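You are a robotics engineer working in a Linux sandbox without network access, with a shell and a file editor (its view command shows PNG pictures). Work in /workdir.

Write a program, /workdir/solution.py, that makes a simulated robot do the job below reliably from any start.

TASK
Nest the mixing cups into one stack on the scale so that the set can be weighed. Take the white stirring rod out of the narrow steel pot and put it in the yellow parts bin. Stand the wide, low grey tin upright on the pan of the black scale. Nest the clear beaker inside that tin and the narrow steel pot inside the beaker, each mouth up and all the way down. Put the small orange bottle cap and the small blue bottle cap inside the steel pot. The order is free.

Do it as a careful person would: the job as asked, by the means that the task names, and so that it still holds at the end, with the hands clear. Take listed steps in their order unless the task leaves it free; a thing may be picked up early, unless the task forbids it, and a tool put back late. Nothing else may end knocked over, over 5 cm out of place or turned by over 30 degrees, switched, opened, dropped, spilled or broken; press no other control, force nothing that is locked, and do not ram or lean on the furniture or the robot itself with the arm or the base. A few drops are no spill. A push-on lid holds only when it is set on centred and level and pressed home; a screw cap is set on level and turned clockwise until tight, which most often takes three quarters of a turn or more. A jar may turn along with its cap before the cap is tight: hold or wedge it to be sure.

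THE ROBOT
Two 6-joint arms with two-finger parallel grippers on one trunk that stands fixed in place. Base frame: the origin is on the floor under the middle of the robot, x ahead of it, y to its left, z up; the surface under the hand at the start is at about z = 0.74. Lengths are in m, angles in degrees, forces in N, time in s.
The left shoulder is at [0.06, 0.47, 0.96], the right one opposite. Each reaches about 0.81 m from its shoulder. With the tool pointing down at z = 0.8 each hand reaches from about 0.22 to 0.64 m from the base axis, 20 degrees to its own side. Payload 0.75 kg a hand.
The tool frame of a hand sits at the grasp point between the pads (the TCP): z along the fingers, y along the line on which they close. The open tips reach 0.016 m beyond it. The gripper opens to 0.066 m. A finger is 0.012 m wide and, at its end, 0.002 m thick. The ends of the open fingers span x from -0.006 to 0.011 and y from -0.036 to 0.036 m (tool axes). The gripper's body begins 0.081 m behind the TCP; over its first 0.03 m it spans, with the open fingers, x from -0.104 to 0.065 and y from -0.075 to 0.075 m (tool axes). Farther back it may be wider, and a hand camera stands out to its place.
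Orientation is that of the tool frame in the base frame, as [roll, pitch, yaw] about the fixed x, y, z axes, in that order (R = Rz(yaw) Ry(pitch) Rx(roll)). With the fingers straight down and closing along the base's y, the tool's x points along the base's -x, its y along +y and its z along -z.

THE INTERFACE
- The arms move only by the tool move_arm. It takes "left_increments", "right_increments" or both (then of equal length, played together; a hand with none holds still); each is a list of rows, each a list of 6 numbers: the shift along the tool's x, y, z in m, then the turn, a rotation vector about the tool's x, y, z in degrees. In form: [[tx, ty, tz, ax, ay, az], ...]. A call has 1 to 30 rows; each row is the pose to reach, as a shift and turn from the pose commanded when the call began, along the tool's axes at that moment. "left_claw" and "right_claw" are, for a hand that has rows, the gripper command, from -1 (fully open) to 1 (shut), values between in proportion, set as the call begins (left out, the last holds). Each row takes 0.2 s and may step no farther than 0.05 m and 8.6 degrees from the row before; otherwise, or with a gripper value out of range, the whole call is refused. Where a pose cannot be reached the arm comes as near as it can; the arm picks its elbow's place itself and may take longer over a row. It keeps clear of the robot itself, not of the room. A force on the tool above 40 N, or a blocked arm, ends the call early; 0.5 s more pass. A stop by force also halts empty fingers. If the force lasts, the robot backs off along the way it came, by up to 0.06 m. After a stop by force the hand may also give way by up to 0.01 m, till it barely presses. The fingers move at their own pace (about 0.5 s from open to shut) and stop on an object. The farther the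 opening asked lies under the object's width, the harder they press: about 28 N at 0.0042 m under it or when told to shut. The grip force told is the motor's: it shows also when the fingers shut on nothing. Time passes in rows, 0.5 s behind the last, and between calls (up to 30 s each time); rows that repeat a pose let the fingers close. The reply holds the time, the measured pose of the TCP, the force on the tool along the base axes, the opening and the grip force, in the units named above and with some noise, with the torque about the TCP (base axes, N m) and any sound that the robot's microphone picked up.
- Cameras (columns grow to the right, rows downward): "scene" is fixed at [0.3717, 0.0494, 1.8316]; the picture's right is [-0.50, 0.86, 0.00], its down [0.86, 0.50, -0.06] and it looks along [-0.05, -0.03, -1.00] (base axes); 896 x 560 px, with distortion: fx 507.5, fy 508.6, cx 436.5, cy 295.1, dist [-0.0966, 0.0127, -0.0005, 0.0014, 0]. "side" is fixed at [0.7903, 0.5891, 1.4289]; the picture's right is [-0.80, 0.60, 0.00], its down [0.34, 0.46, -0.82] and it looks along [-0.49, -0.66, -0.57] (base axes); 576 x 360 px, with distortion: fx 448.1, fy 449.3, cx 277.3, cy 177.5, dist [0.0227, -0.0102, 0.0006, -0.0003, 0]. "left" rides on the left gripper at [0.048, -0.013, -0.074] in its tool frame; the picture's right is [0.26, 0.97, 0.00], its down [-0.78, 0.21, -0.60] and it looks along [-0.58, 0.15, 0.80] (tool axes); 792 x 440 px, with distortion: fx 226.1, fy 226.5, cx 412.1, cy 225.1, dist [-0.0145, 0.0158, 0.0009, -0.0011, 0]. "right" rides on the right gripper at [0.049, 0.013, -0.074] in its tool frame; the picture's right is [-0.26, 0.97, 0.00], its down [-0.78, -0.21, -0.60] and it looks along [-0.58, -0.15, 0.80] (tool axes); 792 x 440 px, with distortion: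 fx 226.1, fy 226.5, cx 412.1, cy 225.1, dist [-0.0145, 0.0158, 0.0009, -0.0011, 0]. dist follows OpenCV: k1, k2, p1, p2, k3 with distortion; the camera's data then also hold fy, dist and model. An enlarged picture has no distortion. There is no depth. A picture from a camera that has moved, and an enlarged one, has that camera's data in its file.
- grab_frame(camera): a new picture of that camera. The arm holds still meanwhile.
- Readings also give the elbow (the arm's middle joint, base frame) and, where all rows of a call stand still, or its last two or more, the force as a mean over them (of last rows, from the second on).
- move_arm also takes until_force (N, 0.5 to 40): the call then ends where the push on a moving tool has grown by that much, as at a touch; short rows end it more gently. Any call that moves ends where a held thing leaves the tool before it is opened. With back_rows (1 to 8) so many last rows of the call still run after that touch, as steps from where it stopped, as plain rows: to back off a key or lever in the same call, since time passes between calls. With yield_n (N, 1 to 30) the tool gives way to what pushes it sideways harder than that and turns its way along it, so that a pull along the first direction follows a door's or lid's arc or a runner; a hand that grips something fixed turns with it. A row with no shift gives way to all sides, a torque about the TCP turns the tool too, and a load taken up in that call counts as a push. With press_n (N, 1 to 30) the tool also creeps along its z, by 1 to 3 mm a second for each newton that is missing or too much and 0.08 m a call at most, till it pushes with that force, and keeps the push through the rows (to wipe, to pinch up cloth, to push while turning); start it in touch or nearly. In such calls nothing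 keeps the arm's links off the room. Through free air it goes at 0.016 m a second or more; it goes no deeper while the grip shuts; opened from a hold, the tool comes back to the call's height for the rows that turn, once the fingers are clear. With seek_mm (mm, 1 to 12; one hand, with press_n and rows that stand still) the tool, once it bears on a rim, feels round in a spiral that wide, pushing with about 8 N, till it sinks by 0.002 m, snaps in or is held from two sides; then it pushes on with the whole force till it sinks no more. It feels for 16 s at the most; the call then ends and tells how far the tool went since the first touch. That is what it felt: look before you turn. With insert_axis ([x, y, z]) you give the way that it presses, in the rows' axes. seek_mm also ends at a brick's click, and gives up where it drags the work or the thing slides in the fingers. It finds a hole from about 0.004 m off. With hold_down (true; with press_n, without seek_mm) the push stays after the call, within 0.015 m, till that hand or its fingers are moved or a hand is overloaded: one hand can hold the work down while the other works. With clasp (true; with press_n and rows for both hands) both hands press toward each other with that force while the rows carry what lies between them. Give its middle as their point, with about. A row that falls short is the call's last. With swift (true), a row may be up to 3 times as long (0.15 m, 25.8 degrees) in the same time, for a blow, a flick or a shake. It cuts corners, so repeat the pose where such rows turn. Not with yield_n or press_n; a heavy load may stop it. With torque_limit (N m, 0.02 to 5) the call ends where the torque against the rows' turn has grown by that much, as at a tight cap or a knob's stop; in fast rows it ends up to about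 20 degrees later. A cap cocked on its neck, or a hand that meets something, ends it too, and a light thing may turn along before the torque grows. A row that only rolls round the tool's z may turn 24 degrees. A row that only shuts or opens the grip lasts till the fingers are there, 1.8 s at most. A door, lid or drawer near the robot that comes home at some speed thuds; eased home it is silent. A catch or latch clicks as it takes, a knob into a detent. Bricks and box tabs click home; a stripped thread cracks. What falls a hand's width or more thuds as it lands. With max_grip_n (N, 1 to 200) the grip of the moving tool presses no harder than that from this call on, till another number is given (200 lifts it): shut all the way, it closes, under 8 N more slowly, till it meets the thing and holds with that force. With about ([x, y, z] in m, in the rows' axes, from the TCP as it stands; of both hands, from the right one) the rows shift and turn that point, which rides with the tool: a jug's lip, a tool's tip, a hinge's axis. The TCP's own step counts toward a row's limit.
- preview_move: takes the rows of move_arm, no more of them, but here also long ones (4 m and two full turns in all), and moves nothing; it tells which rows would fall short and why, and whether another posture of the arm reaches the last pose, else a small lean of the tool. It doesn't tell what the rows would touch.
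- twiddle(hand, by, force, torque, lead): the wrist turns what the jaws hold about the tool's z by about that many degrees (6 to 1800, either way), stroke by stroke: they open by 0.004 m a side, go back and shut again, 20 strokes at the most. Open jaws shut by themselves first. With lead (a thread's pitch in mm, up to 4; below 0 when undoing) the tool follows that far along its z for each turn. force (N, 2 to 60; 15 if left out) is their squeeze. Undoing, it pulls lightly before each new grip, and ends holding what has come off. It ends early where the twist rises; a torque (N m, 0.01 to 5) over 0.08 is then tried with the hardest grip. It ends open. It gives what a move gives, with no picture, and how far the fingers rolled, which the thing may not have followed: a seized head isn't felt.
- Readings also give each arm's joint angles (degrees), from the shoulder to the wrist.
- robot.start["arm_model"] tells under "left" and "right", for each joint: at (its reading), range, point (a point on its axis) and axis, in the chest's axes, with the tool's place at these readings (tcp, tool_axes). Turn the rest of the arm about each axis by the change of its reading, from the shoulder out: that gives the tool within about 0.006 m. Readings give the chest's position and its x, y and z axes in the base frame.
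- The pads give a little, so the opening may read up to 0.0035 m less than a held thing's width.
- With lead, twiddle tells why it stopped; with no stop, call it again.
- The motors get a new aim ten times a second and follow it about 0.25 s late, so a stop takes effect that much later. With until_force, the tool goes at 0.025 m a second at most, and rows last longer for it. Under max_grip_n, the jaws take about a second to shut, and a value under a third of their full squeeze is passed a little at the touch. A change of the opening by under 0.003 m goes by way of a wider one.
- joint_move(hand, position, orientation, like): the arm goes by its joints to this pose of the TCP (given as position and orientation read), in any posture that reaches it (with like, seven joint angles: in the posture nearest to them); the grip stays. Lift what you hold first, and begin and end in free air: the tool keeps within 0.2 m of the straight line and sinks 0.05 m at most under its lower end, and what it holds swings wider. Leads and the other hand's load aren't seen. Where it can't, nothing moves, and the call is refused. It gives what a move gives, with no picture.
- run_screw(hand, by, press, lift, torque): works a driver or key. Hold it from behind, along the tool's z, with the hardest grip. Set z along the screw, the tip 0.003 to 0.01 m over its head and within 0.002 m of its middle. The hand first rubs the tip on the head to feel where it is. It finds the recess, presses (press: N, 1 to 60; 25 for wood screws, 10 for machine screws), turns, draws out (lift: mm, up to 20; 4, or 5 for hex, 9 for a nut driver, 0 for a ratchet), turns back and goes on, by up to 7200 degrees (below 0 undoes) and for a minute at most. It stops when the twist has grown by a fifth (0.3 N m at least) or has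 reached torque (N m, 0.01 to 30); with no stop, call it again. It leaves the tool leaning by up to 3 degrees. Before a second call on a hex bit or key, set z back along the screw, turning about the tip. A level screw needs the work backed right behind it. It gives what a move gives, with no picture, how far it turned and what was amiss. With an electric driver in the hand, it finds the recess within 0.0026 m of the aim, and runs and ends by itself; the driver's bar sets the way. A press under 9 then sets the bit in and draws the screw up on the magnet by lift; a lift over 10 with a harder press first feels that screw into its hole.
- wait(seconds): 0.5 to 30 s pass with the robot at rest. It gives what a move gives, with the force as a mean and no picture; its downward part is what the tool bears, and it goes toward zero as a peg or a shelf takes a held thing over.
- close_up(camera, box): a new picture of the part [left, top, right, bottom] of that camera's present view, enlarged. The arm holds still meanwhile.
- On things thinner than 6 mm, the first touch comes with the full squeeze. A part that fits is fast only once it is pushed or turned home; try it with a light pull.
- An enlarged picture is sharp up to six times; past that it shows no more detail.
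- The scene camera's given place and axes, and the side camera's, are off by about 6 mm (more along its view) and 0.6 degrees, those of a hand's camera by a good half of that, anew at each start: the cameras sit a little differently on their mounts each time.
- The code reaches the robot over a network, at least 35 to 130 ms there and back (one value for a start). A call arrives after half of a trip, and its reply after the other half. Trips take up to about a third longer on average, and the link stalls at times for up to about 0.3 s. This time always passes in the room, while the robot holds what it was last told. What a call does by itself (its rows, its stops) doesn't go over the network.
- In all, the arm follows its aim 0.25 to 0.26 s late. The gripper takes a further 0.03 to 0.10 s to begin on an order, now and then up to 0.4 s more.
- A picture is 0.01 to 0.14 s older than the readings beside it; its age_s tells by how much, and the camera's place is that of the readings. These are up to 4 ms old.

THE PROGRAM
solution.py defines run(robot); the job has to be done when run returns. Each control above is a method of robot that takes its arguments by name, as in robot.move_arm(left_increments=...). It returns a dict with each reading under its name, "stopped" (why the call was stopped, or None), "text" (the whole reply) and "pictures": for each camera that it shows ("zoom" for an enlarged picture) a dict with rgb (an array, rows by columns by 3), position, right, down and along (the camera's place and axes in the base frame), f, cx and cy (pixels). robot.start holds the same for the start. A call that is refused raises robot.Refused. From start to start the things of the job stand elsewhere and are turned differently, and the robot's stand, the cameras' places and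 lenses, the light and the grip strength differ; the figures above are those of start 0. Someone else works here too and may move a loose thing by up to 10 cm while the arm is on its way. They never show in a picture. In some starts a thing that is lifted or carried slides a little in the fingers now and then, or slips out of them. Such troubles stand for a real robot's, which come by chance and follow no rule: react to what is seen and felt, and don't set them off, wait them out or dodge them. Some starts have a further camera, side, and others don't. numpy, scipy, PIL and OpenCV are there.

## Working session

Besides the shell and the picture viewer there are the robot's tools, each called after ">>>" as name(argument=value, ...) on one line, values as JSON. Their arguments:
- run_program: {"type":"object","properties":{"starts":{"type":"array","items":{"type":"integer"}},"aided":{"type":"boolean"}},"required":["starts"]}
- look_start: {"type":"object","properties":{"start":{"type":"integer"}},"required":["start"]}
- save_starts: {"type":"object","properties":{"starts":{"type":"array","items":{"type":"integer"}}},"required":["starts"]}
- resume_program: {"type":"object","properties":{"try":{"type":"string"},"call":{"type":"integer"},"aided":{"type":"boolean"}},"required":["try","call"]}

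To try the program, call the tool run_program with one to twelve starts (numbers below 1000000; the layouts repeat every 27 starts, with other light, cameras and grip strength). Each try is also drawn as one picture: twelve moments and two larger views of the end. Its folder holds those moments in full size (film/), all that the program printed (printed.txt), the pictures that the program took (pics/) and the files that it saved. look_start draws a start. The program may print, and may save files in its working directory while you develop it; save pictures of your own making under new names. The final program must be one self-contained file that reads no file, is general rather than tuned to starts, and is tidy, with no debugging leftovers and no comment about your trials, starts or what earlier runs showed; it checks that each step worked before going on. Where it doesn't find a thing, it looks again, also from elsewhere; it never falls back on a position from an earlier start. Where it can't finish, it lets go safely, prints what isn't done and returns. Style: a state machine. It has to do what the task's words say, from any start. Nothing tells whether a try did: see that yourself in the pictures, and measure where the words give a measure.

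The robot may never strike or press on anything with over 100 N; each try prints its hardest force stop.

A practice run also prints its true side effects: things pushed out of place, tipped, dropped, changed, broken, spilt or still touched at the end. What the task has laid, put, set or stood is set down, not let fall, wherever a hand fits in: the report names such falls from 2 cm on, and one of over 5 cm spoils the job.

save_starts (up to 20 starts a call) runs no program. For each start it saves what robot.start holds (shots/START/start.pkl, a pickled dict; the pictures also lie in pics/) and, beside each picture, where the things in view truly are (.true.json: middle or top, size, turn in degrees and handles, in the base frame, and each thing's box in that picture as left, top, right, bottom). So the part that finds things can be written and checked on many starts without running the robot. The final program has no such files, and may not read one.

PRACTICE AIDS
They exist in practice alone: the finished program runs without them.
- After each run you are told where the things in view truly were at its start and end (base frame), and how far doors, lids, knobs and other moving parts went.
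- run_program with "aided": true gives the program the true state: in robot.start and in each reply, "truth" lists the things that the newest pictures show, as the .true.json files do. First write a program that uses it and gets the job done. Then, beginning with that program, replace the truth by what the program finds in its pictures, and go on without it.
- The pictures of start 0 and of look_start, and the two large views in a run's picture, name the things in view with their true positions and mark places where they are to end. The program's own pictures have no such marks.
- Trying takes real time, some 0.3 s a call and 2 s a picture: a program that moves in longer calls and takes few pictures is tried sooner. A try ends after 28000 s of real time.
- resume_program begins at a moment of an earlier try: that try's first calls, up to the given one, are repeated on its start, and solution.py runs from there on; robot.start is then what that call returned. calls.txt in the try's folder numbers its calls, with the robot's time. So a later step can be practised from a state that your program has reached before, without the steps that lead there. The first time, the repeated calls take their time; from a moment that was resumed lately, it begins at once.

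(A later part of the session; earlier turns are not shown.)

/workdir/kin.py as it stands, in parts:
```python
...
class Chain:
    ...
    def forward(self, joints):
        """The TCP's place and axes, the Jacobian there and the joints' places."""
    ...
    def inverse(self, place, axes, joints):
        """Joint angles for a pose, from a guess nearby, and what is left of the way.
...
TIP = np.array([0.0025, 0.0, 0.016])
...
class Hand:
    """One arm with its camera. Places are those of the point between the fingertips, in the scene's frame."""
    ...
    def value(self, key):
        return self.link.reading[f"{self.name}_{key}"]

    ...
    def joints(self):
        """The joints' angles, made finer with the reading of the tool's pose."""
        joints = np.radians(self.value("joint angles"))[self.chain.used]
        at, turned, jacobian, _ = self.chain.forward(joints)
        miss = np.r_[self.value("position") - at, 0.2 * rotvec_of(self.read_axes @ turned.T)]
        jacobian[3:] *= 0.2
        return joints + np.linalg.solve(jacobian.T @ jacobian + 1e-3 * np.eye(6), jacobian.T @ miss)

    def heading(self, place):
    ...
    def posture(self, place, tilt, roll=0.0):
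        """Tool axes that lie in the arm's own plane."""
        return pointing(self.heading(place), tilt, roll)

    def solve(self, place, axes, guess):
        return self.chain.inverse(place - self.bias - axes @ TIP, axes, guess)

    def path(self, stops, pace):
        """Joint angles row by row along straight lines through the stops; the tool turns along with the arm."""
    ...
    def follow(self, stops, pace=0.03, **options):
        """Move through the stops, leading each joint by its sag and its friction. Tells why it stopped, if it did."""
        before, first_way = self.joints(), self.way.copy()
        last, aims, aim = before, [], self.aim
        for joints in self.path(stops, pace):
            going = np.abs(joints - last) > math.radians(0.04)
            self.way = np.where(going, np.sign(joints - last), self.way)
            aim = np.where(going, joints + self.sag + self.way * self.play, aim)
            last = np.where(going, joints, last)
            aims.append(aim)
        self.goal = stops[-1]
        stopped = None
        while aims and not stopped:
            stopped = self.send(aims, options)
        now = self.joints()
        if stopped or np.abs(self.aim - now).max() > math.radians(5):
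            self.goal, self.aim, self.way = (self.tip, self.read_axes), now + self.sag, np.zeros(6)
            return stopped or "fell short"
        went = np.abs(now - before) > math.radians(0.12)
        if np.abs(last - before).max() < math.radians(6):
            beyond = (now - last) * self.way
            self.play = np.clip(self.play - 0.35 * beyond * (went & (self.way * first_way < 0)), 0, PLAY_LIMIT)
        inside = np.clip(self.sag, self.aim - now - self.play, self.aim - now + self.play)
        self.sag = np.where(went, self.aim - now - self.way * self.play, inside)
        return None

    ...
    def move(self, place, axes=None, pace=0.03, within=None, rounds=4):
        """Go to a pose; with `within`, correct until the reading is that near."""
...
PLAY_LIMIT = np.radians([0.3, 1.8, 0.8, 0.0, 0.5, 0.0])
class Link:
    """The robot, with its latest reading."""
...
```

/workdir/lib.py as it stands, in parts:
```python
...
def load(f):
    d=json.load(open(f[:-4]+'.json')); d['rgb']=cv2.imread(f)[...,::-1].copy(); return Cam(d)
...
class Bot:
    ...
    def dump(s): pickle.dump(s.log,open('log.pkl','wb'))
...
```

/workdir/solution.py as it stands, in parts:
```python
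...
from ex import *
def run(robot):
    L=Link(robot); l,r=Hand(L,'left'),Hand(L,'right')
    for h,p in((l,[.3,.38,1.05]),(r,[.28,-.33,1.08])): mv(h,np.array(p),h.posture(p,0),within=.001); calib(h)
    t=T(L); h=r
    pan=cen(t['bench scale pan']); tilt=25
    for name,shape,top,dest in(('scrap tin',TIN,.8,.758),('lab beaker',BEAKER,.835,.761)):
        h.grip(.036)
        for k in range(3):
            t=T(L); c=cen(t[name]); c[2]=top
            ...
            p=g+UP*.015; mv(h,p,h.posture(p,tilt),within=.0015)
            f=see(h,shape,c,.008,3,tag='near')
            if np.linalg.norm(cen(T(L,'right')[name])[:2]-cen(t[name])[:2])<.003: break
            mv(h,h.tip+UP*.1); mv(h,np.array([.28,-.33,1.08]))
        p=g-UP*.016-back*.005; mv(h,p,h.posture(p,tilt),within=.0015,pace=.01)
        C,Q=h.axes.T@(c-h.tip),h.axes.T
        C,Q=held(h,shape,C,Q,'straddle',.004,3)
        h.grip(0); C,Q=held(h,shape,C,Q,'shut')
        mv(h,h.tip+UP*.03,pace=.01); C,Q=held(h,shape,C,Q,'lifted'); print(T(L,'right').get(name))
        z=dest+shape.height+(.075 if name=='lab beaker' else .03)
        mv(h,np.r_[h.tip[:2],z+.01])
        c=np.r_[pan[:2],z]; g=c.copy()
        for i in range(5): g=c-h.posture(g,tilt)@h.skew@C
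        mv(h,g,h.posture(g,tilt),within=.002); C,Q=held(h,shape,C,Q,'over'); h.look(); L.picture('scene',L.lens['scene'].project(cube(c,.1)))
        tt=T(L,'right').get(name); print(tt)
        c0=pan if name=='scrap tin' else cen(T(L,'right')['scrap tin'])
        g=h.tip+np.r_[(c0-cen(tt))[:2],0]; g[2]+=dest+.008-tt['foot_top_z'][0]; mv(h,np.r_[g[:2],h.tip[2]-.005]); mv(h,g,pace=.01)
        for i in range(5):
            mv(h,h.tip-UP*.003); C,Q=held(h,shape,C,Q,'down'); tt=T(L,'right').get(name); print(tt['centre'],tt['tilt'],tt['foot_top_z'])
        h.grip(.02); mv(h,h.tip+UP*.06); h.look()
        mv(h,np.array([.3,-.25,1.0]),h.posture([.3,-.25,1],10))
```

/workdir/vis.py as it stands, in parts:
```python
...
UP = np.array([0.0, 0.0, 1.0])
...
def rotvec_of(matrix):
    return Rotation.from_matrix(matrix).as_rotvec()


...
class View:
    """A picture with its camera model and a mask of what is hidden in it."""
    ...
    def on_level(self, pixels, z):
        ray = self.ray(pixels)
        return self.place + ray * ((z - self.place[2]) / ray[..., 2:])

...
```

```bash
cd /workdir; cat runs/007_start1/printed.txt | head -60; cat runs/007_start1/calls.txt | tail -20; cat lib.py; cat tab2.py; python tab2.py | head -40
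```

```text
   mv left [ 300.  380. 1050.] err [0.6 0.9 0.9] F [9.4, -5.5, 5.6] q [108.5, -0.1, 90.4] play [0.12, 0.82, 0.39, 0.24]
calib left [-50.7   6.5  93.9] 0.76 0.95
   mv right [ 280. -330. 1080.] err [ 0.8 -0.1  0.7] F [7.6, 4.9, 0.8] q [101.5, -0.1, 96.1] play [0.12, 0.72, 0.37, 0.24]
calib right [-43.  -11.1  88.1] 0.95 0.93
   mv right [ 260. -251. 1081.] err [-0.6 -0.9  1.5] F [7.4, 6.6, 8.7] q [113.4, 0.0, 70.3] play [0.12, 0.72, 0.37, 0.24]
   mv right [ 260. -251.  870.] err [-2.8 -1.2 -2.6] F [1.4, 1.6, 9.2] q [146.5, 0.0, 22.9] play [0.12, 0.72, 0.37, 0.24]
far off [ 0.  -6.7 -2.8] axis [ 1.5 -2.3] sup 0.80 seen 0.94
   mv right [ 287. -221.  815.] err [ 0.   1.  -0.2] F [-8.3, -5.8, 4.9] q [142.6, 1.3, 10.2] play [0.12, 0.72, 0.37, 0.24]
near off [ 1.8 -0.8  2.8] axis [-0. -0.] sup 0.71 seen 0.85
Traceback (most recent call last):
  File "solution.py", line 22, in run
    p=g-UP*.016-back*.005; mv(h,p,h.posture(p,tilt),within=.0015,pace=.01)
                           ~~^^^^^^^^^^^^^^^^^^^^^^^^^^^^^^^^^^^^^^^^^^^^^
  File "/workdir/ex.py", line 30, in mv
    h.move(p,R,**k); print('   mv',h.name,np.round(p*1000),'err',(h.tip-p)*1000,'F',h.value('ft_force'),'q',h.value('joint angles')[3:6],'play',np.degrees(h.play).round(2)[[0,1,2,4]].tolist())
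    ~~~~~~^^^^^^^^^
  File "/workdir/kin.py", line 180, in move
    raise Blocked(f"the {self.name} arm stopped: {stopped}")
kin.Blocked: the right arm stopped: fell short
2 5.1 s move_arm
3 6.4 s move_arm
4 7.7 s move_arm
5 7.8 s close_up
6 12.0 s move_arm
7 13.2 s move_arm
8 14.5 s move_arm
9 15.7 s move_arm
10 15.8 s close_up
11 16.0 s grab_frame
12 17.3 s move_arm
13 17.4 s grab_frame
14 19.8 s move_arm
15 22.4 s move_arm
16 22.5 s close_up
17 24.4 s move_arm
18 24.6 s close_up
19 25.0 s grab_frame
20 26.6 s move_arm
21 27.8 s move_arm
import numpy as np, cv2, pickle, math, json
from scipy.spatial.transform import Rotation as Rot
SH={'left':np.array([.06,.47,.96]),'right':np.array([.06,-.47,.96])}
def rpy(o): return Rot.from_euler('xyz',o,degrees=True).as_matrix()
def torpy(R): return Rot.from_matrix(R).as_euler('xyz',degrees=True)
def pose(r,h): return np.array(r[h+'_position']),rpy(r[h+'_orientation'])
def toolR(head,tilt,roll=0):
    "head: azimuth (deg) the tool leans toward / camera looks toward"
    D=np.diag([-1.,1,-1])
    return Rot.from_euler('z',head,degrees=True).as_matrix()@Rot.from_euler('y',-tilt,degrees=True).as_matrix()@D@Rot.from_euler('z',roll,degrees=True).as_matrix()
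def azim(h,p): return math.degrees(math.atan2(p[1]-SH[h][1],p[0]-SH[h][0]))
class Cam:
    def __init__(s,p):
        s.rgb=p.get('rgb'); s.p=np.array(p['position'],float)
        M=np.array([p['right'],p['down'],p['along']],float).T
        u,_,v=np.linalg.svd(M); s.R=u@v
        s.K=np.array([[p['f'],0,p['cx']],[0,p.get('fy',p['f']),p['cy']],[0,0,1.]])
        s.d=np.array(p.get('dist',[0]*5),float)
    def pc(s,X):
        X=np.asarray(X,float); x=X[...,0]/X[...,2]; y=X[...,1]/X[...,2]
        k1,k2,p1,p2,k3=s.d; r2=x*x+y*y; g=1+r2*(k1+r2*(k2+r2*k3))
        return np.stack([s.K[0,0]*(x*g+2*p1*x*y+p2*(r2+2*x*x))+s.K[0,2],s.K[1,1]*(y*g+p1*(r2+2*y*y)+2*p2*x*y)+s.K[1,2]],-1)
    def proj(s,X): return s.pc((np.asarray(X,float)-s.p)@s.R)
    def rayc(s,uv):
        uv=np.asarray(uv,float); n=cv2.undistortPointsIter(uv.reshape(-1,1,2),s.K,s.d,None,None,(3,30,1e-8)).reshape(uv.shape)
        return np.concatenate([n,np.ones(n.shape[:-1]+(1,))],-1)
    def ray(s,uv): return s.rayc(uv)@s.R.T
    def plane(s,uv,z):
        d=s.ray(uv); return s.p+d*((z-s.p[2])/d[...,2])[...,None]
    def top(s,c,z,half,res):
        g=np.arange(-half,half+res/2,res); X,Y=np.meshgrid(c[0]+g,c[1]+g,indexing='ij')
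        uv=s.proj(np.stack([X,Y,np.full_like(X,z)],-1)).astype(np.float32)
        return cv2.remap(s.rgb,uv[...,0],uv[...,1],cv2.INTER_LINEAR)
def load(f):
    d=json.load(open(f[:-4]+'.json')); d['rgb']=cv2.imread(f)[...,::-1].copy(); return Cam(d)
def save(f,rgb): cv2.imwrite(f,rgb[...,::-1] if rgb.ndim==3 else rgb)
class Bot:
    def __init__(s,robot): s.r=robot; s.last=robot.start; s.log=[]
    def call(s,n,**k):
        r=getattr(s.r,n)(**k)
        if 'left_position' in r: s.last=r
        if r['stopped']: print('STOPPED',r['stopped'])
        return r
    def go(s,h,p,R=None,step=.04,hold=1,**k):
        p0,R0=pose(s.last,h); R=R0 if R is None else R
        d=R0.T@(np.array(p)-p0); w=Rot.from_matrix(R0.T@R).as_rotvec(degrees=True)
        n=max(1,math.ceil(max(np.linalg.norm(d)/step,np.linalg.norm(w)/8)))
        rows=[list(d*i/n)+list(w*i/n) for i in range(1,n+1)]; rows+=[rows[-1]]*hold
        return s.call('move_arm',**{h+'_increments':rows},**k)
    def at(s,h,p,R=None,it=3,**k):
        R=pose(s.last,h)[1] if R is None else R
        for i in range(it):
            s.go(h,p,R,**k); q,Q=pose(s.last,h)
            e=(q-p)*1000; a=Rot.from_matrix(Q@R.T).as_rotvec(degrees=True)
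            print('  at',h,i,e.round(1),a.round(1),s.last[h+'_ft_force'])
            if np.linalg.norm(e)<1: break
    def claw(s,h,w,**k):
        return s.call('move_arm',**{h+'_increments':[[0]*6],h+'_claw':float(np.clip(1-2*w/.066,-1,1))},**k)
    def pic(s,c,box=None,tag=''):
        r=s.call('grab_frame',camera=c) if box is None else s.call('close_up',camera=c,box=[int(b) for b in box])
        p=list(r['pictures'].values())[0]
        s.log.append(dict(tag=tag,cam=c,pic=p,read={k:v for k,v in s.last.items() if k not in('pictures','text')},truth=r.get('truth')))
        return Cam(p)
    def dump(s): pickle.dump(s.log,open('log.pkl','wb'))
def truth(r):
    t=r['truth']; t=t['things'] if isinstance(t,dict) else t
    return t
import json,pickle
for s in range(40):
    th={}
    for c in ['scene','left','right','side']:
        try: d=json.load(open(f'shots/{s}/pics/000_{c}.true.json'))
        except: continue
        for t in d['things']: th.setdefault(t['name'],t)
    d=pickle.load(open(f'shots/{s}/start.pkl','rb'))
    g=lambda n: '%.3f,%+.3f'%tuple((th[n].get('centre') or th[n]['top'])[:2]) if n in th else '    -      '
    import math
    p=th['bench scale pan']['top']
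    print(s,'S' if 'side' in d['pictures'] else '-','pan',g('bench scale pan'),'L%.2f R%.2f'%(math.hypot(p[0]-.06,p[1]-.47),math.hypot(p[0]-.06,p[1]+.47)),'tin',g('scrap tin'),'bk',g('lab beaker'),'pot',g('stirrer pot'),'bin',g('repair kit bin'),th['repair kit bin']['yaw'],'rod',th.get('stirring rod',{}).get('yaw'))
0 S pan 0.487,-0.070 L0.69 R0.59 tin 0.326,-0.236 bk 0.520,-0.260 pot 0.319,+0.120 bin 0.458,+0.240 -1.0 rod -90.0
1 S pan 0.518,+0.018 L0.64 R0.67 tin 0.319,-0.250 bk 0.444,-0.222 pot 0.350,+0.208 bin 0.540,+0.268 0.0 rod -90.0
2 S pan 0.518,-0.031 L0.68 R0.63 tin 0.459,-0.296 bk 0.537,-0.182 pot 0.350,+0.159 bin 0.502,+0.235 -17.0 rod -90.0
3 S pan 0.568,-0.021 L0.71 R0.68 tin 0.425,-0.235 bk 0.559,-0.299 pot 0.400,+0.169 bin 0.580,+0.277 -175.0 rod -90.0
4 S pan 0.518,+0.009 L0.65 R0.66 tin 0.317,-0.196 bk 0.424,-0.259 pot 0.350,+0.199 bin 0.491,+0.242 -175.0 rod -90.0
5 S pan 0.468,+0.038 L0.59 R0.65 tin 0.263,-0.154 bk 0.399,-0.269 pot 0.300,+0.228 bin 0.456,+0.291 -21.0 rod -90.0
6 S pan 0.518,-0.041 L0.69 R0.63 tin 0.327,-0.202 bk 0.494,-0.348 pot 0.350,+0.149 bin 0.540,+0.209 0.0 rod -90.0
7 S pan 0.518,+0.021 L0.64 R0.67 tin 0.386,-0.187 bk 0.533,-0.153 pot 0.350,+0.211 bin 0.502,+0.262 -7.0 rod -90.0
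8 S pan 0.568,-0.082 L0.75 R0.64 tin 0.406,-0.260 bk 0.573,-0.310 pot 0.400,+0.108 bin 0.529,+0.266 -97.0 rod -90.0
9 S pan 0.518,-0.020 L0.67 R0.64 tin 0.378,-0.313 bk 0.422,-0.184 pot 0.350,+0.170 bin 0.495,+0.214 -4.0 rod -90.0
10 S pan 0.503,-0.020 L0.66 R0.63 tin 0.408,-0.297 bk 0.510,-0.170 pot 0.335,+0.170 bin 0.522,+0.222 -4.0 rod -90.0
11 S pan 0.485,-0.120 L0.73 R0.55 tin 0.349,-0.333 bk 0.475,-0.408 pot 0.317,+0.070 bin 0.475,+0.186 10.0 rod -90.0
12 S pan 0.534,-0.070 L0.72 R0.62 tin 0.373,-0.295 bk 0.516,-0.238 pot 0.366,+0.120 bin 0.522,+0.205 -163.0 rod -90.0
13 S pan 0.518,-0.043 L0.69 R0.63 tin 0.326,-0.337 bk 0.535,-0.245 pot 0.350,+0.147 bin 0.540,+0.207 0.0 rod -90.0
14 S pan 0.518,+0.020 L0.64 R0.67 tin 0.323,-0.225 bk 0.457,-0.225 pot 0.350,+0.210 bin 0.478,+0.244 176.0 rod -90.0
15 S pan 0.473,-0.070 L0.68 R0.57 tin 0.396,-0.230 bk 0.516,-0.374 pot 0.305,+0.120 bin 0.445,+0.264 85.0 rod -90.0
16 S pan 0.518,+0.050 L0.62 R0.69 tin 0.327,-0.262 bk 0.495,-0.175 pot 0.350,+0.240 bin 0.473,+0.277 -2.0 rod -90.0
17 S pan 0.524,-0.070 L0.71 R0.61 tin 0.398,-0.292 bk 0.517,-0.228 pot 0.356,+0.120 bin 0.478,+0.272 -104.0 rod -90.0
18 S pan 0.468,-0.099 L0.70 R0.55 tin 0.330,-0.340 bk 0.473,-0.376 pot 0.300,+0.091 bin 0.490,+0.151 0.0 rod -90.0
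19 S pan 0.468,+0.018 L0.61 R0.64 tin 0.409,-0.277 bk 0.490,-0.127 pot 0.300,+0.208 bin 0.452,+0.285 5.0 rod -90.0
20 S pan 0.468,+0.005 L0.62 R0.63 tin 0.272,-0.248 bk 0.439,-0.265 pot 0.300,+0.195 bin 0.458,+0.269 -170.0 rod -90.0
21 S pan 0.518,+0.005 L0.65 R0.66 tin 0.350,-0.155 bk 0.524,-0.164 pot 0.350,+0.195 bin 0.540,+0.255 0.0 rod -90.0
22 S pan 0.507,-0.070 L0.70 R0.60 tin 0.378,-0.294 bk 0.519,-0.308 pot 0.339,+0.120 bin 0.517,+0.219 3.0 rod -90.0
23 S pan 0.507,-0.020 L0.66 R0.63 tin 0.295,-0.293 bk 0.469,-0.305 pot 0.339,+0.170 bin 0.529,+0.230 0.0 rod -90.0
24 S pan 0.568,-0.041 L0.72 R0.66 tin 0.388,-0.230 bk 0.546,-0.279 pot 0.400,+0.149 bin 0.535,+0.218 175.0 rod -90.0
25 S pan 0.473,-0.070 L0.68 R0.57 tin 0.312,-0.336 bk 0.440,-0.266 pot 0.305,+0.120 bin 0.435,+0.201 0.0 rod -90.0
26 S pan 0.568,-0.033 L0.71 R0.67 tin 0.434,-0.320 bk 0.434,-0.184 pot 0.400,+0.157 bin 0.562,+0.209 -14.0 rod -90.0
27 S pan 0.487,-0.070 L0.69 R0.59 tin 0.326,-0.236 bk 0.520,-0.260 pot 0.319,+0.120 bin 0.458,+0.240 -1.0 rod -90.0
28 S pan 0.518,+0.018 L0.64 R0.67 tin 0.319,-0.250 bk 0.444,-0.222 pot 0.350,+0.208 bin 0.540,+0.268 0.0 rod -90.0
29 S pan 0.518,-0.031 L0.68 R0.63 tin 0.459,-0.296 bk 0.537,-0.182 pot 0.350,+0.159 bin 0.502,+0.235 -17.0 rod -90.0
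30 S pan 0.568,-0.021 L0.71 R0.68 tin 0.425,-0.235 bk 0.559,-0.299 pot 0.400,+0.169 bin 0.580,+0.277 -175.0 rod -90.0
31 S pan 0.518,+0.009 L0.65 R0.66 tin 0.317,-0.196 bk 0.424,-0.259 pot 0.350,+0.199 bin 0.491,+0.242 -175.0 rod -90.0
32 S pan 0.468,+0.038 L0.59 R0.65 tin 0.263,-0.154 bk 0.399,-0.269 pot 0.300,+0.228 bin 0.456,+0.291 -21.0 rod -90.0
33 S pan 0.518,-0.041 L0.69 R0.63 tin 0.327,-0.202 bk 0.495,-0.348 pot 0.350,+0.149 bin 0.540,+0.209 0.0 rod -90.0
34 S pan 0.518,+0.021 L0.64 R0.67 tin 0.386,-0.187 bk 0.533,-0.152 pot 0.350,+0.211 bin 0.502,+0.262 -7.0 rod -90.0
35 S pan 0.568,-0.082 L0.75 R0.64 tin 0.406,-0.260 bk 0.573,-0.310 pot 0.400,+0.108 bin 0.529,+0.266 -97.0 rod -90.0
36 S pan 0.518,-0.020 L0.67 R0.64 tin 0.378,-0.313 bk 0.422,-0.184 pot 0.350,+0.170 bin 0.495,+0.214 -4.0 rod -90.0
37 S pan 0.503,-0.020 L0.66 R0.63 tin 0.408,-0.297 bk 0.510,-0.170 pot 0.335,+0.170 bin 0.522,+0.222 -4.0 rod -90.0
38 S pan 0.485,-0.120 L0.73 R0.55 tin 0.349,-0.333 bk 0.475,-0.408 pot 0.317,+0.070 bin 0.475,+0.186 10.0 rod -90.0
39 S pan 0.534,-0.070 L0.72 R0.62 tin 0.373,-0.295 bk 0.516,-0.238 pot 0.366,+0.120 bin 0.522,+0.205 -163.0 rod -90.0
```

View /workdir/start0/pics/000_scene.png

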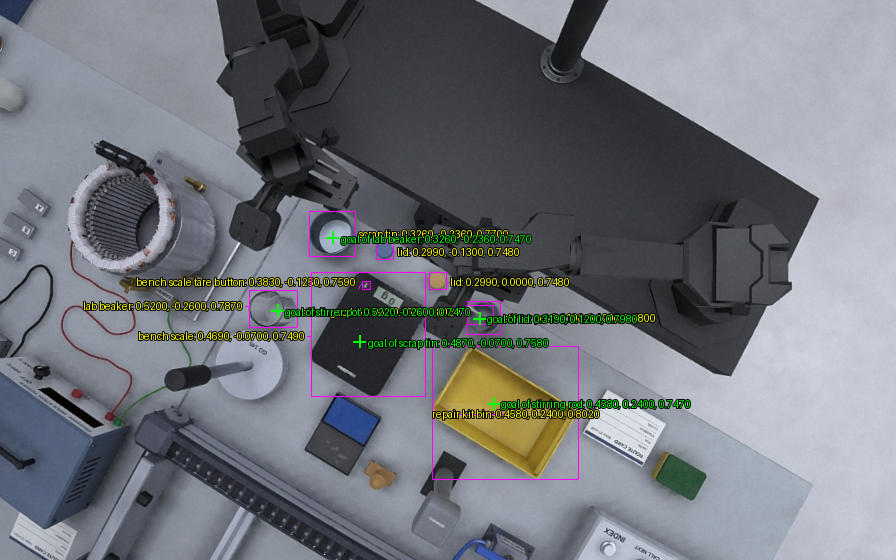

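View /workdir/runs/007_start1/film.png

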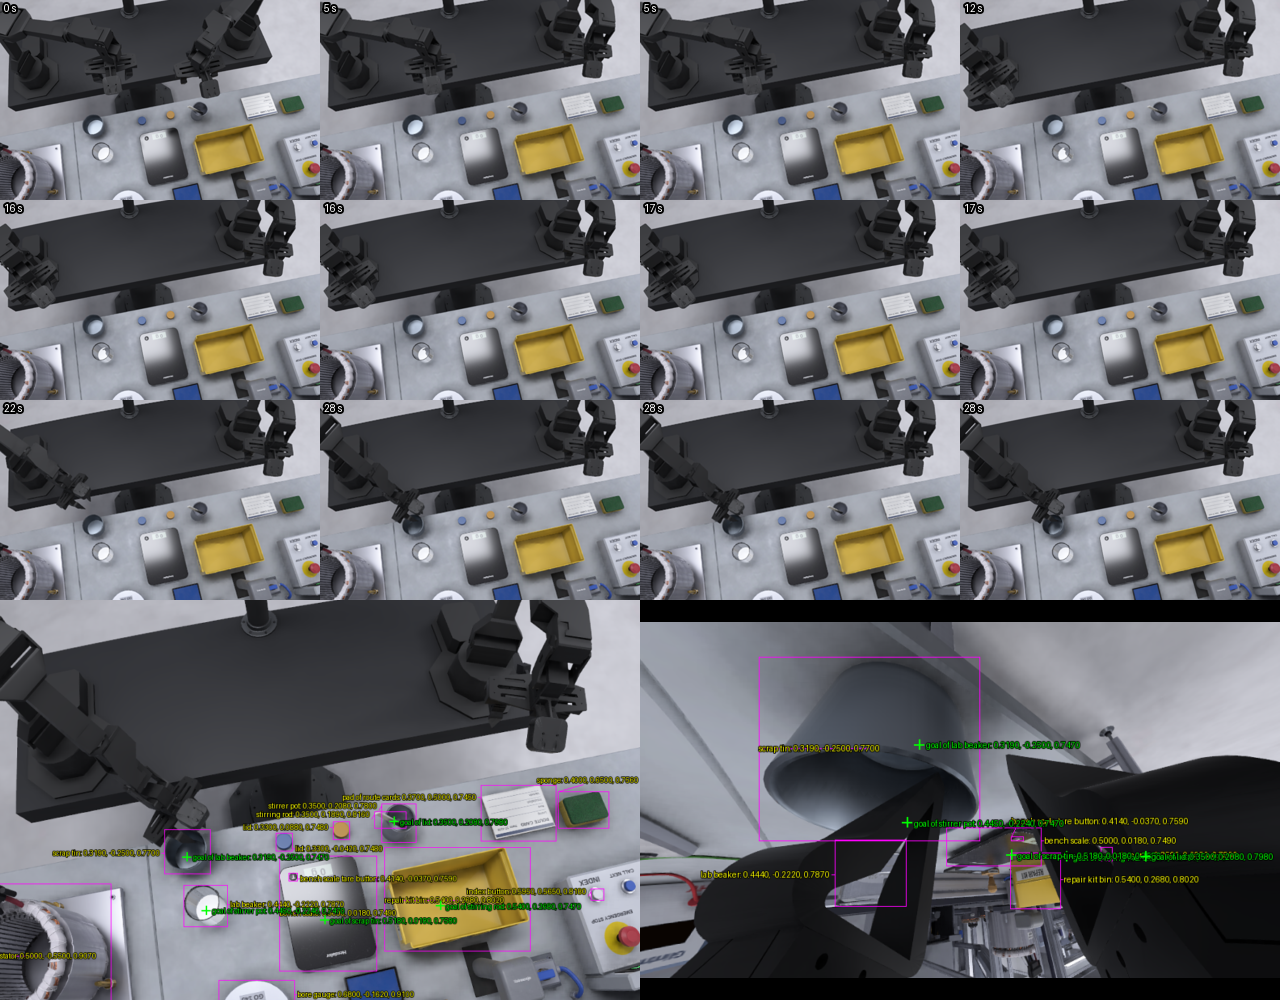

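```bash
cd /workdir; python - <<'E'
s=open('kin.py').read()
s=s.replace('''        joints = np.radians(self.value("joint angles"))[self.chain.used]
        at, turned, jacobian, _ = self.chain.forward(joints)
        miss = np.r_[self.value("position") - at, 0.2 * rotvec_of(self.read_axes @ turned.T)]
        jacobian[3:] *= 0.2
        return joints + np.linalg.solve(jacobian.T @ jacobian + 1e-3 * np.eye(6), jacobian.T @ miss)
''','''        joints = np.radians(self.value("joint angles"))[self.chain.used]
        return self.chain.inverse(np.array(self.value("position")), self.read_axes, joints)[0]
''')
s=s.replace('''        if stopped or np.abs(self.aim - now).max() > math.radians(5):''','''        if stopped or np.linalg.norm(self.tip - self.goal[0]) > 0.03:''')
s=s.replace('''        self.sag = np.where(went, self.aim - now - self.way * self.play, inside)
''','''        self.sag = np.where(went, self.aim - now - self.way * self.play, inside) * (self.play > 0)
''')
s=s.replace("self.play = np.clip(self.play - 0.35 * beyond * (went & (self.way * first_way < 0)), 0, PLAY_LIMIT)","self.play = np.clip(self.play - 0.35 * beyond * (went & (self.way * first_way < 0)), PLAY_LIMIT / 5, PLAY_LIMIT)")
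open('kin.py','w').write(s)
s=open('ex.py').read()
s=s.replace("def T(L","""_c=Link.call
def _call(self,name,**a):
    r=_c(self,name,**a)
    if name=='move_arm':
        t=r['text']
        if r['stopped'] or 'short' in t or 'sound' in t or 'clear' in t: print('  !!',r['stopped'],'|',' '.join(x for x in t.split('\\n') if not x.startswith(('left_','right_','chest','t:')))[:400])
    return r
Link.call=_call
def T(L""",1)
s=s.replace(",'play',np.degrees(h.play).round(2)[[0,1,2,4]].tolist()","")
open('ex.py','w').write(s)
s=open('solution.py').read()
s=s.replace("print(T(L,'right').get(name))","print(S(T(L,'right').get(name)))").replace("print(tt)","print(S(tt))").replace("print(tt['centre'],tt['tilt'],tt['foot_top_z'])","print(S(tt))")
s=s.replace("def run(","def S(t): return t and (t['centre'],t.get('tilt'),t.get('foot_top_z'))\ndef run(")
open('solution.py','w').write(s)
E
```

```text
(no output)
```

>>> run_program(starts=[1], aided=true)

```text
start 1: the program crashed; ended at 93 s after 91 calls; force stops 1, the hardest at 40 N; side effects: mixing cup is still touched; picture: runs/008_start1/film.png
truly, at the start (base frame, m): stirring rod middle [0.35, 0.189, 0.816], turned -90.0 degrees; repair kit bin middle [0.54, 0.268, 0.802], turned 0.0 degrees; scrap tin middle [0.319, -0.25, 0.77], turned 75.0 degrees; bench scale pan top [0.518, 0.018, 0.758], turned -90.0 degrees; lab beaker middle [0.444, -0.222, 0.787], turned -70.0 degrees; stirrer pot middle [0.35, 0.208, 0.78], turned -90.0 degrees; lid middle [0.33, 0.088, 0.748], turned -90.0 degrees; lid middle [0.33, -0.042, 0.748], turned -90.0 degrees; bench scale tare button middle [0.414, -0.037, 0.759], slid to -0.0 (shut 0.0, open 0.002); bench scale middle [0.5, 0.018, 0.749], turned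 -90.0 degrees
truly, at the end (base frame, m): stirring rod middle [0.35, 0.189, 0.816], turned -90.0 degrees; repair kit bin middle [0.54, 0.268, 0.802], turned 0.0 degrees; scrap tin middle [0.512, 0.022, 0.788], turned 76.0 degrees; bench scale pan top [0.518, 0.018, 0.758], turned -90.0 degrees; lab beaker middle [0.509, 0.023, 0.839], turned -66.0 degrees; stirrer pot middle [0.35, 0.208, 0.78], turned -90.0 degrees; lid middle [0.33, 0.088, 0.748], turned -90.0 degrees; lid middle [0.33, -0.042, 0.748], turned -90.0 degrees; bench scale middle [0.5, 0.018, 0.749], turned -90.0 degrees; bench scale tare button middle [0.414, -0.037, 0.759], slid to -0.0 (shut 0.0, open 0.002); ink pad middle [0.71, 0.078, 0.748], turned -90.0 degrees; bore gauge middle [0.68, -0.162, 0.91], turned -90.0 degrees; rubber stamp middle [0.74, 0.188, 0.778], turned -90.0 degrees; barcode scanner middle [0.69, 0.308, 0.836], turned 90.0 degrees; pad of route cards middle [0.37, 0.5, 0.745], turned -90.0 degrees; air valve middle [0.72, 0.384, 0.814], turned to 90.0 degrees (shut 0.0, open 90.0)
truly, parts that move: bench scale tare button slides from 0 (shut) to 2 (open) mm: -0 at the start, -0 to -0 on the way, -0 at the end; index button slides from 0 (shut) to 4 (open) mm: -0 at the start, -0 to -0 on the way, -0 at the end; air valve turns from 0 (shut) to 90 (open) degrees: 90 at the start, 90 to 90 on the way, 90 at the end; barcode scanner trigger turns from 0 (shut) to 12 (open) degrees: -0 at the start, -0 to -0 on the way, -0 at the end; earthing finger slides from 0 (shut) to 12 (open) mm: 6 at the start, 6 to 6 on the way, 6 at the end
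 0.7] sup 0.88 seen 0.84
   mv right [ 429. -193.  819.] err [-0.   0.9 -0.1] F [-3.7, -1.4, 5.1] q [114.9, 1.8, 21.0]
straddle in tool [ -1.8 -35.9 -16.6] moved [-0.4 -0.9 -0.3] rot [ 0.3 -0.2 -0.2] sup 0.84 seen 0.69 w 0.0364 0.1
shut in tool [  1.6 -36.  -15.2] moved [ 3.4 -0.1  1.4] rot [-0.1 -0.   0. ] sup 0.81 seen 0.46 w 0.0029 32.7
   mv right [ 431. -193.  849.] err [-2.5 -1.  -4.6] F [-0.8, -1.7, -11.1] q [113.4, 1.0, 26.6]
lifted in tool [  1.9 -33.9 -17.7] moved [ 0.3  2.1 -2.5] rot [-0.1 -0.1  0.1] sup 0.88 seen 0.45 w 0.0029 32.5
([0.44, -0.225, 0.813], 1, [0.765, 0.862])
   mv right [ 429. -194.  941.] err [-2.4  0.6 -1.4] F [-0.8, -0.4, -11.0] q [106.5, 0.6, 42.6]
   mv right [499.  47. 915.] err [ -1.9  -0.9 -14.2] F [23.9, 27.4, 0.3] q [23.6, 0.5, 73.2]
over in tool [  3.4 -34.4 -15.1] moved [ 1.4 -0.5  2.5] rot [-0.4 -0.9  0.2] sup 0.89 seen 0.49 w 0.0025 33.2
([0.516, 0.015, 0.866], 2, [0.817, 0.915])
   mv right [493.  53. 895.] err [-0.8  0.7 -1.6] F [25.7, 29.0, 0.1] q [25.8, 0.2, 70.7]
  !! stopped in row 5 (right hand): the force on the tool passed its limit at 40 N (the readings are from after the stop); the commanded pose is now the measured one | right joints allow a turn about the tool's z of: [170.0, -170.0] stops so far: 1, the hardest at 40 N stopped in row 5 (right hand): the force on the tool passed its limit at 40 N (the readings are from after the stop); the commanded pose is now the measured one
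Traceback (most recent call last):
  File "solution.py", line 35, in run
    g=h.tip+np.r_[(c0-cen(tt))[:2],0]; g[2]+=dest+.008-tt['foot_top_z'][0]; mv(h,np.r_[g[:2],h.tip[2]-.005]); mv(h,g,pace=.01)
                                                                                                              ~~^^^^^^^^^^^^^^
  File "/workdir/ex.py", line 38, in mv
    h.move(p,R,**k); print('   mv',h.name,np.round(p*1000),'err',(h.tip-p)*1000,'F',h.value('ft_force'),'q',h.value('joint angles')[3:6])
    ~~~~~~^^^^^^^^^
  File "/workdir/kin.py", line 177, in move
    raise Blocked(f"the {self.name} arm stopped: {stopped}")
kin.Blocked: the right arm stopped: stopped in row 5 (right hand): the force on the tool passed its limit at 40 N (the readings are from after the stop); the commanded pose is now the measured one
```

```bash
cd /workdir; sed -n 5,62p runs/008_start1/printed.txt | cut -c1-220; ls runs/008_start1/*.png | xargs -n1 basename | tr '\n' ' '; cat mont.py
```

```text
   mv right [ 260. -251. 1081.] err [-1.3  2.5  1.4] F [7.6, 6.5, 8.6] q [113.2, 0.2, 70.0]
   mv right [ 260. -251.  870.] err [-1.6 -2.6 -3.5] F [1.3, 0.7, 9.0] q [146.6, 1.1, 22.7]
far off [ 0.4 -6.5 -2.7] axis [ 1.5 -2.3] sup 0.80 seen 0.94
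   mv right [ 287. -221.  815.] err [-0.7  0.8 -0.6] F [-8.6, -7.3, 1.9] q [142.5, 1.8, 10.4]
near off [ 1.2 -1.2  3.4] axis [-0.5  0.4] sup 0.74 seen 0.85
   mv right [ 291. -217.  784.] err [ 0.1 -1.4 -0.3] F [-3.4, -4.0, 7.2] q [142.9, 2.6, 3.3]
straddle in tool [ -5.  -42.9 -14.8] moved [-1.4 -0.3 -0.1] rot [ 1.3  0.7 -0.6] sup 0.74 seen 0.75 w 0.036 0.0
shut in tool [ -3.9 -42.7 -14. ] moved [1.1 0.2 0.8] rot [-1.1 -0.3  0.5] sup 0.68 seen 0.51 w 0.0022 33.0
   mv right [ 290. -217.  814.] err [-3.9  0.6 -1.6] F [-0.4, -1.9, -13.1] q [142.4, -0.3, 9.9]
lifted in tool [ -3.1 -43.  -12.8] moved [ 0.8 -0.3  1.2] rot [-1.8 -0.2  0.8] sup 0.76 seen 0.51 w 0.0022 32.8
([0.314, -0.248, 0.798], 2, [0.766, 0.83])
   mv right [ 287. -217.  858.] err [-0.3 -1.6  0.5] F [-0.6, 0.4, -12.1] q [139.8, 0.7, 21.5]
   mv right [487.  47. 834.] err [-1.7  1.1 -4.8] F [14.2, 16.3, -2.0] q [44.1, 0.3, 55.5]
over in tool [ -2.9 -42.9 -12.9] moved [ 0.2  0.1 -0.1] rot [-0.2 -0.2  0.1] sup 0.75 seen 0.51 w 0.0022 32.4
([0.514, 0.016, 0.814], 0, [0.784, 0.844])
   mv right [489.  50. 824.] err [1.6 2.4 9.1] F [-21.7, -23.7, 0.2] q [42.1, 0.3, 55.4]
   mv right [489.  50. 811.] err [-1.5 -0.9 -2.1] F [6.6, 7.2, 4.1] q [44.4, 0.3, 53.1]
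   mv right [488.  50. 806.] err [-0.2 -0.3  0.9] F [5.6, 5.7, 5.1] q [44.8, 0.3, 52.6]
down in tool [ -2.8 -42.8 -12.9] moved [ 0.1  0.1 -0. ] rot [-0.   0.2  0. ] sup 0.71 seen 0.51 w 0.0022 32.7
([0.516, 0.017, 0.791], 1, [0.76, 0.822])
   mv right [488.  49. 804.] err [-0.6  0.9  0.5] F [4.6, 4.5, 5.4] q [45.1, 0.5, 52.0]
down in tool [ -2.8 -42.9 -12.9] moved [-0. -0. -0.] rot [ 0.1 -0.  -0. ] sup 0.73 seen 0.51 w 0.0022 32.9
([0.516, 0.018, 0.789], 1, [0.758, 0.819])
   mv right [487.  50. 801.] err [-0.4  0.3  2.1] F [-16.4, -20.1, 4.6] q [45.1, 0.4, 52.0]
down in tool [ -3.1 -42.9 -13.2] moved [-0.3  0.  -0.3] rot [ 0.4 -0.1 -0.2] sup 0.72 seen 0.51 w 0.0022 32.8
([0.515, 0.019, 0.788], 1, [0.758, 0.819])
   mv right [487.  51. 800.] err [-0.7  0.8  3. ] F [-12.6, -16.8, 5.7] q [45.0, 0.2, 52.0]
down in tool [ -3.2 -42.7 -13.3] moved [-0.1  0.1 -0.2] rot [ 0.1  0.  -0.1] sup 0.72 seen 0.51 w 0.0022 32.8
([0.515, 0.02, 0.789], 1, [0.758, 0.819])
   mv right [486.  51. 800.] err [0.2 2.1 2.9] F [-4.0, -7.2, 9.0] q [45.0, 0.2, 51.5]
down in tool [ -3.3 -42.7 -13.4] moved [-0.1  0.  -0.1] rot [ 0.3  0.1 -0.1] sup 0.73 seen 0.51 w 0.0022 33.3
([0.515, 0.022, 0.789], 1, [0.758, 0.82])
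   mv right [483.  54. 855.] err [ -7.1  -1.7 -19.3] F [-2.1, -3.1, -8.2] q [41.5, -0.1, 59.5]
   mv right [ 300. -250. 1000.] err [ 4.   2.2 11.1] F [9.0, 9.4, 2.6] q [111.8, 0.5, 70.1]
   mv right [ 392. -219. 1011.] err [-6.4  2.4 -5. ] F [-10.7, -7.6, -3.5] q [106.9, 0.5, 54.9]
   mv right [ 392. -219.  905.] err [1.7 2.3 2.4] F [0.8, 1.7, 6.6] q [119.4, 0.8, 33.6]
far off [-2.8  3.5 -3.2] axis [ 0.5 -0.3] sup 0.83 seen 1.00
   mv right [ 425. -196.  850.] err [-0.6  1.8  0.6] F [-4.2, -4.8, 2.7] q [115.0, 0.9, 25.6]
near off [ 1.6 -1.2  1.9] axis [-0.3  0.7] sup 0.88 seen 0.84
   mv right [ 429. -193.  819.] err [-0.   0.9 -0.1] F [-3.7, -1.4, 5.1] q [114.9, 1.8, 21.0]
straddle in tool [ -1.8 -35.9 -16.6] moved [-0.4 -0.9 -0.3] rot [ 0.3 -0.2 -0.2] sup 0.84 seen 0.69 w 0.0364 0.1
shut in tool [  1.6 -36.  -15.2] moved [ 3.4 -0.1  1.4] rot [-0.1 -0.   0. ] sup 0.81 seen 0.46 w 0.0029 32.7
   mv right [ 431. -193.  849.] err [-2.5 -1.  -4.6] F [-0.8, -1.7, -11.1] q [113.4, 1.0, 26.6]
lifted in tool [  1.9 -33.9 -17.7] moved [ 0.3  2.1 -2.5] rot [-0.1 -0.1  0.1] sup 0.88 seen 0.45 w 0.0029 32.5
([0.44, -0.225, 0.813], 1, [0.765, 0.862])
   mv right [ 429. -194.  941.] err [-2.4  0.6 -1.4] F [-0.8, -0.4, -11.0] q [106.5, 0.6, 42.6]
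   mv right [499.  47. 915.] err [ -1.9  -0.9 -14.2] F [23.9, 27.4, 0.3] q [23.6, 0.5, 73.2]
over in tool [  3.4 -34.4 -15.1] moved [ 1.4 -0.5  2.5] rot [-0.4 -0.9  0.2] sup 0.89 seen 0.49 w 0.0025 33.2
([0.516, 0.015, 0.866], 2, [0.817, 0.915])
   mv right [493.  53. 895.] err [-0.8  0.7 -1.6] F [25.7, 29.0, 0.1] q [25.8, 0.2, 70.7]
  !! stopped in row 5 (right hand): the force on the tool passed its limit at 40 N (the readings are from after the stop); the commanded pose is now the measured one | right joints allow a turn about the tool's z of: [17
Traceback (most recent call last):
  File "solution.py", line 35, in run
    g=h.tip+np.r_[(c0-cen(tt))[:2],0]; g[2]+=dest+.008-tt['foot_top_z'][0]; mv(h,np.r_[g[:2],h.tip[2]-.005]); mv(h,g,pace=.01)
d01_far.png d02_near.png d03_straddle.png d04_shut.png d05_lifted.png d06_over.png d07_down.png d08_down.png d09_down.png d10_down.png d11_down.png d12_far.png d13_near.png d14_straddle.png d15_shut.png d16_lifted.png d17_over.png film.png import sys,cv2,numpy as np
out=sys.argv[1]; cols=int(sys.argv[2]); sc=float(sys.argv[3]); fs=sys.argv[4:]
ims=[cv2.imread(f) for f in fs]
ims=[cv2.resize(i,None,fx=sc,fy=sc,interpolation=cv2.INTER_AREA if sc<1 else cv2.INTER_CUBIC) for i in ims]
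h=max(i.shape[0] for i in ims); w=max(i.shape[1] for i in ims)
rows=(len(ims)+cols-1)//cols
M=np.zeros((rows*h,cols*w,3),np.uint8)
for k,(i,f) in enumerate(zip(ims,fs)):
    cv2.putText(i,f[-32:],(4,14),0,0.45,(0,255,255),1)
    M[k//cols*h:k//cols*h+i.shape[0],k%cols*w:k%cols*w+i.shape[1]]=i
cv2.imwrite(out,M)
```

```bash
cd /workdir/runs/008_start1; python ../../mont.py ../../v/m.png 3 0.62 d02*.png d05*.png d06*.png d09*.png d13*.png d16*.png d17*.png pics/*zoom*.png 2>/dev/null; ls pics | grep -v json | tr '\n' ' '; python ../../mont.py ../../v/m.png 3 0.62 d02*.png d05*.png d06*.png d09*.png d13*.png d14*.png d16*.png d17*.png $(ls pics/*right.png | tail -1)
```

```text
000_left.png 000_right.png 000_scene.png 000_side.png 006_zoom.png 012_zoom.png 013_scene.png 015_scene.png 019_zoom.png 023_zoom.png 024_right.png 029_zoom.png 031_zoom.png 034_zoom.png 035_right.png 042_zoom.png 043_right.png 044_zoom.png 045_right.png 050_zoom.png 051_right.png 053_zoom.png 054_right.png 057_zoom.png 058_right.png 060_zoom.png 061_right.png 063_zoom.png 064_right.png 068_right.png 072_scene.png 075_zoom.png 081_zoom.png 082_right.png 086_zoom.png 088_zoom.png 090_zoom.png 092_right.png 099_zoom.png 100_right.png 101_zoom.png 102_right.png 103_right.png 
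```

View /workdir/v/m.png

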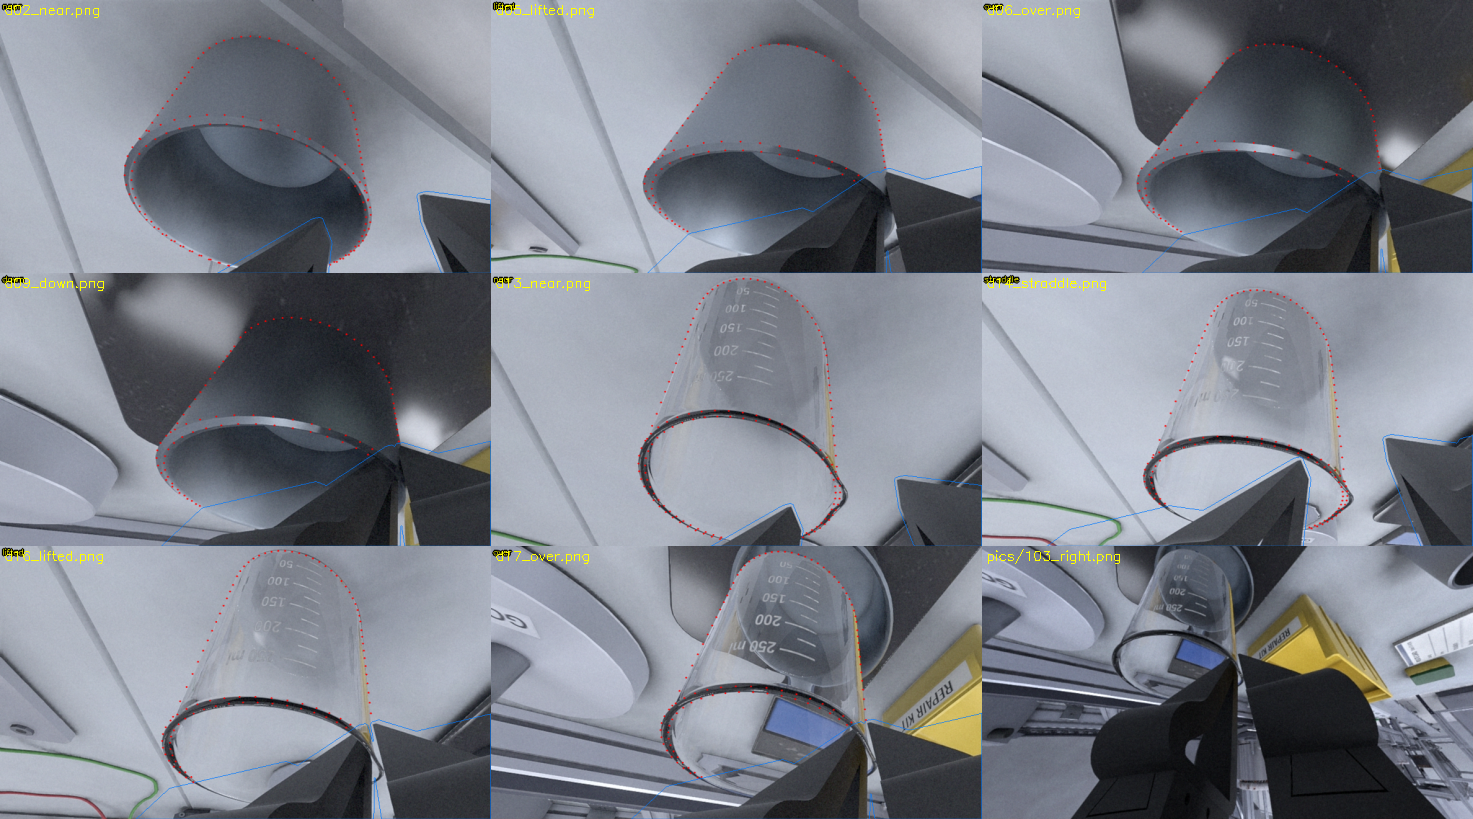

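```bash
cd /workdir; cp solution.py e_pinch.py; cat > solution.py <<'E'
import sys; sys.path.insert(0,'/workdir')
from ex import *
def run(robot):
    L=Link(robot); l,r=Hand(L,'left'),Hand(L,'right'); log=[]
    rng=np.random.default_rng(int(robot.start['left_position'][0]*1e4))
    for h,p in((l,[.3,.38,1.05]),(r,[.28,-.33,1.08])): h.move(np.array(p),h.posture(p,0))
    for h,s in((r,1),(l,-1)):
        for k in range(14):
            d=rng.uniform(.3,.68); a=s*np.radians(rng.uniform(35,55)); z=rng.uniform(.93,1.0)
            t=rng.uniform(max(0,(d-.53)*280),50)
            p0=h.chain.shoulder+[d*np.cos(a),d*np.sin(a),z-.96]
            for dp in ([0,0,0],[0,0,.02],[0,0,0.0],[-.012,0,0]):
                p=p0+dp; b=h.joints(); 
                try: st=h.follow([(p,h.posture(p,t))])
                except Blocked as e: print(e); break
                log.append(dict(h=h.name,aim=h.aim.copy(),q=h.joints(),b=b,way=h.way.copy(),F=h.value('ft_force'),T=h.value('wrist_torque'),err=h.tip-p,st=st,raw=h.value('joint angles'),d=d,t=t))
        p=np.array([.28,-s*.36,1.08]); h.move(p,h.posture(p,0))
    pickle.dump(log,open('log.pkl','wb'))
    h=r
    for x,y in((.26,-.154),(.27,-.25),(.31,-.336),(.24,-.3)):
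        o=[]
        for t in (0,10,20,25,30,35,40,45):
            p=np.array([x,y+.035,.785]); R=h.posture(p,t); at,A,_,_=h.chain.forward(h.aim); q=p-R@TIP
            row=lambda q: list(A.T@(q-at))+list(np.degrees(rotvec_of(A.T@R)))
            tx=robot.preview_move(right_increments=[row(q+UP*.15),row(q)])['text']; o.append((t,'short' in tx))
            if t==45: print(tx[:500])
        print(x,y,o)
E
python - <<'E'
from vis import *
import pickle
for s in (0,):
    d=pickle.load(open(f'shots/{s}/start.pkl','rb')); v=View(d['pictures']['scene'])
    for z in(.8,.83,.86): print(z,v.on_level(np.array([[430,215],[745,375],[600,300]]),z).round(3))
E
```

```text
0.8 [[ 0.186 -0.074  0.8  ]
 [ 0.142  0.663  0.8  ]
 [ 0.162  0.316  0.8  ]]
0.83 [[ 0.192 -0.07   0.83 ]
 [ 0.149  0.645  0.83 ]
 [ 0.168  0.308  0.83 ]]
0.86 [[ 0.197 -0.067  0.86 ]
 [ 0.155  0.627  0.86 ]
 [ 0.174  0.3    0.86 ]]
```

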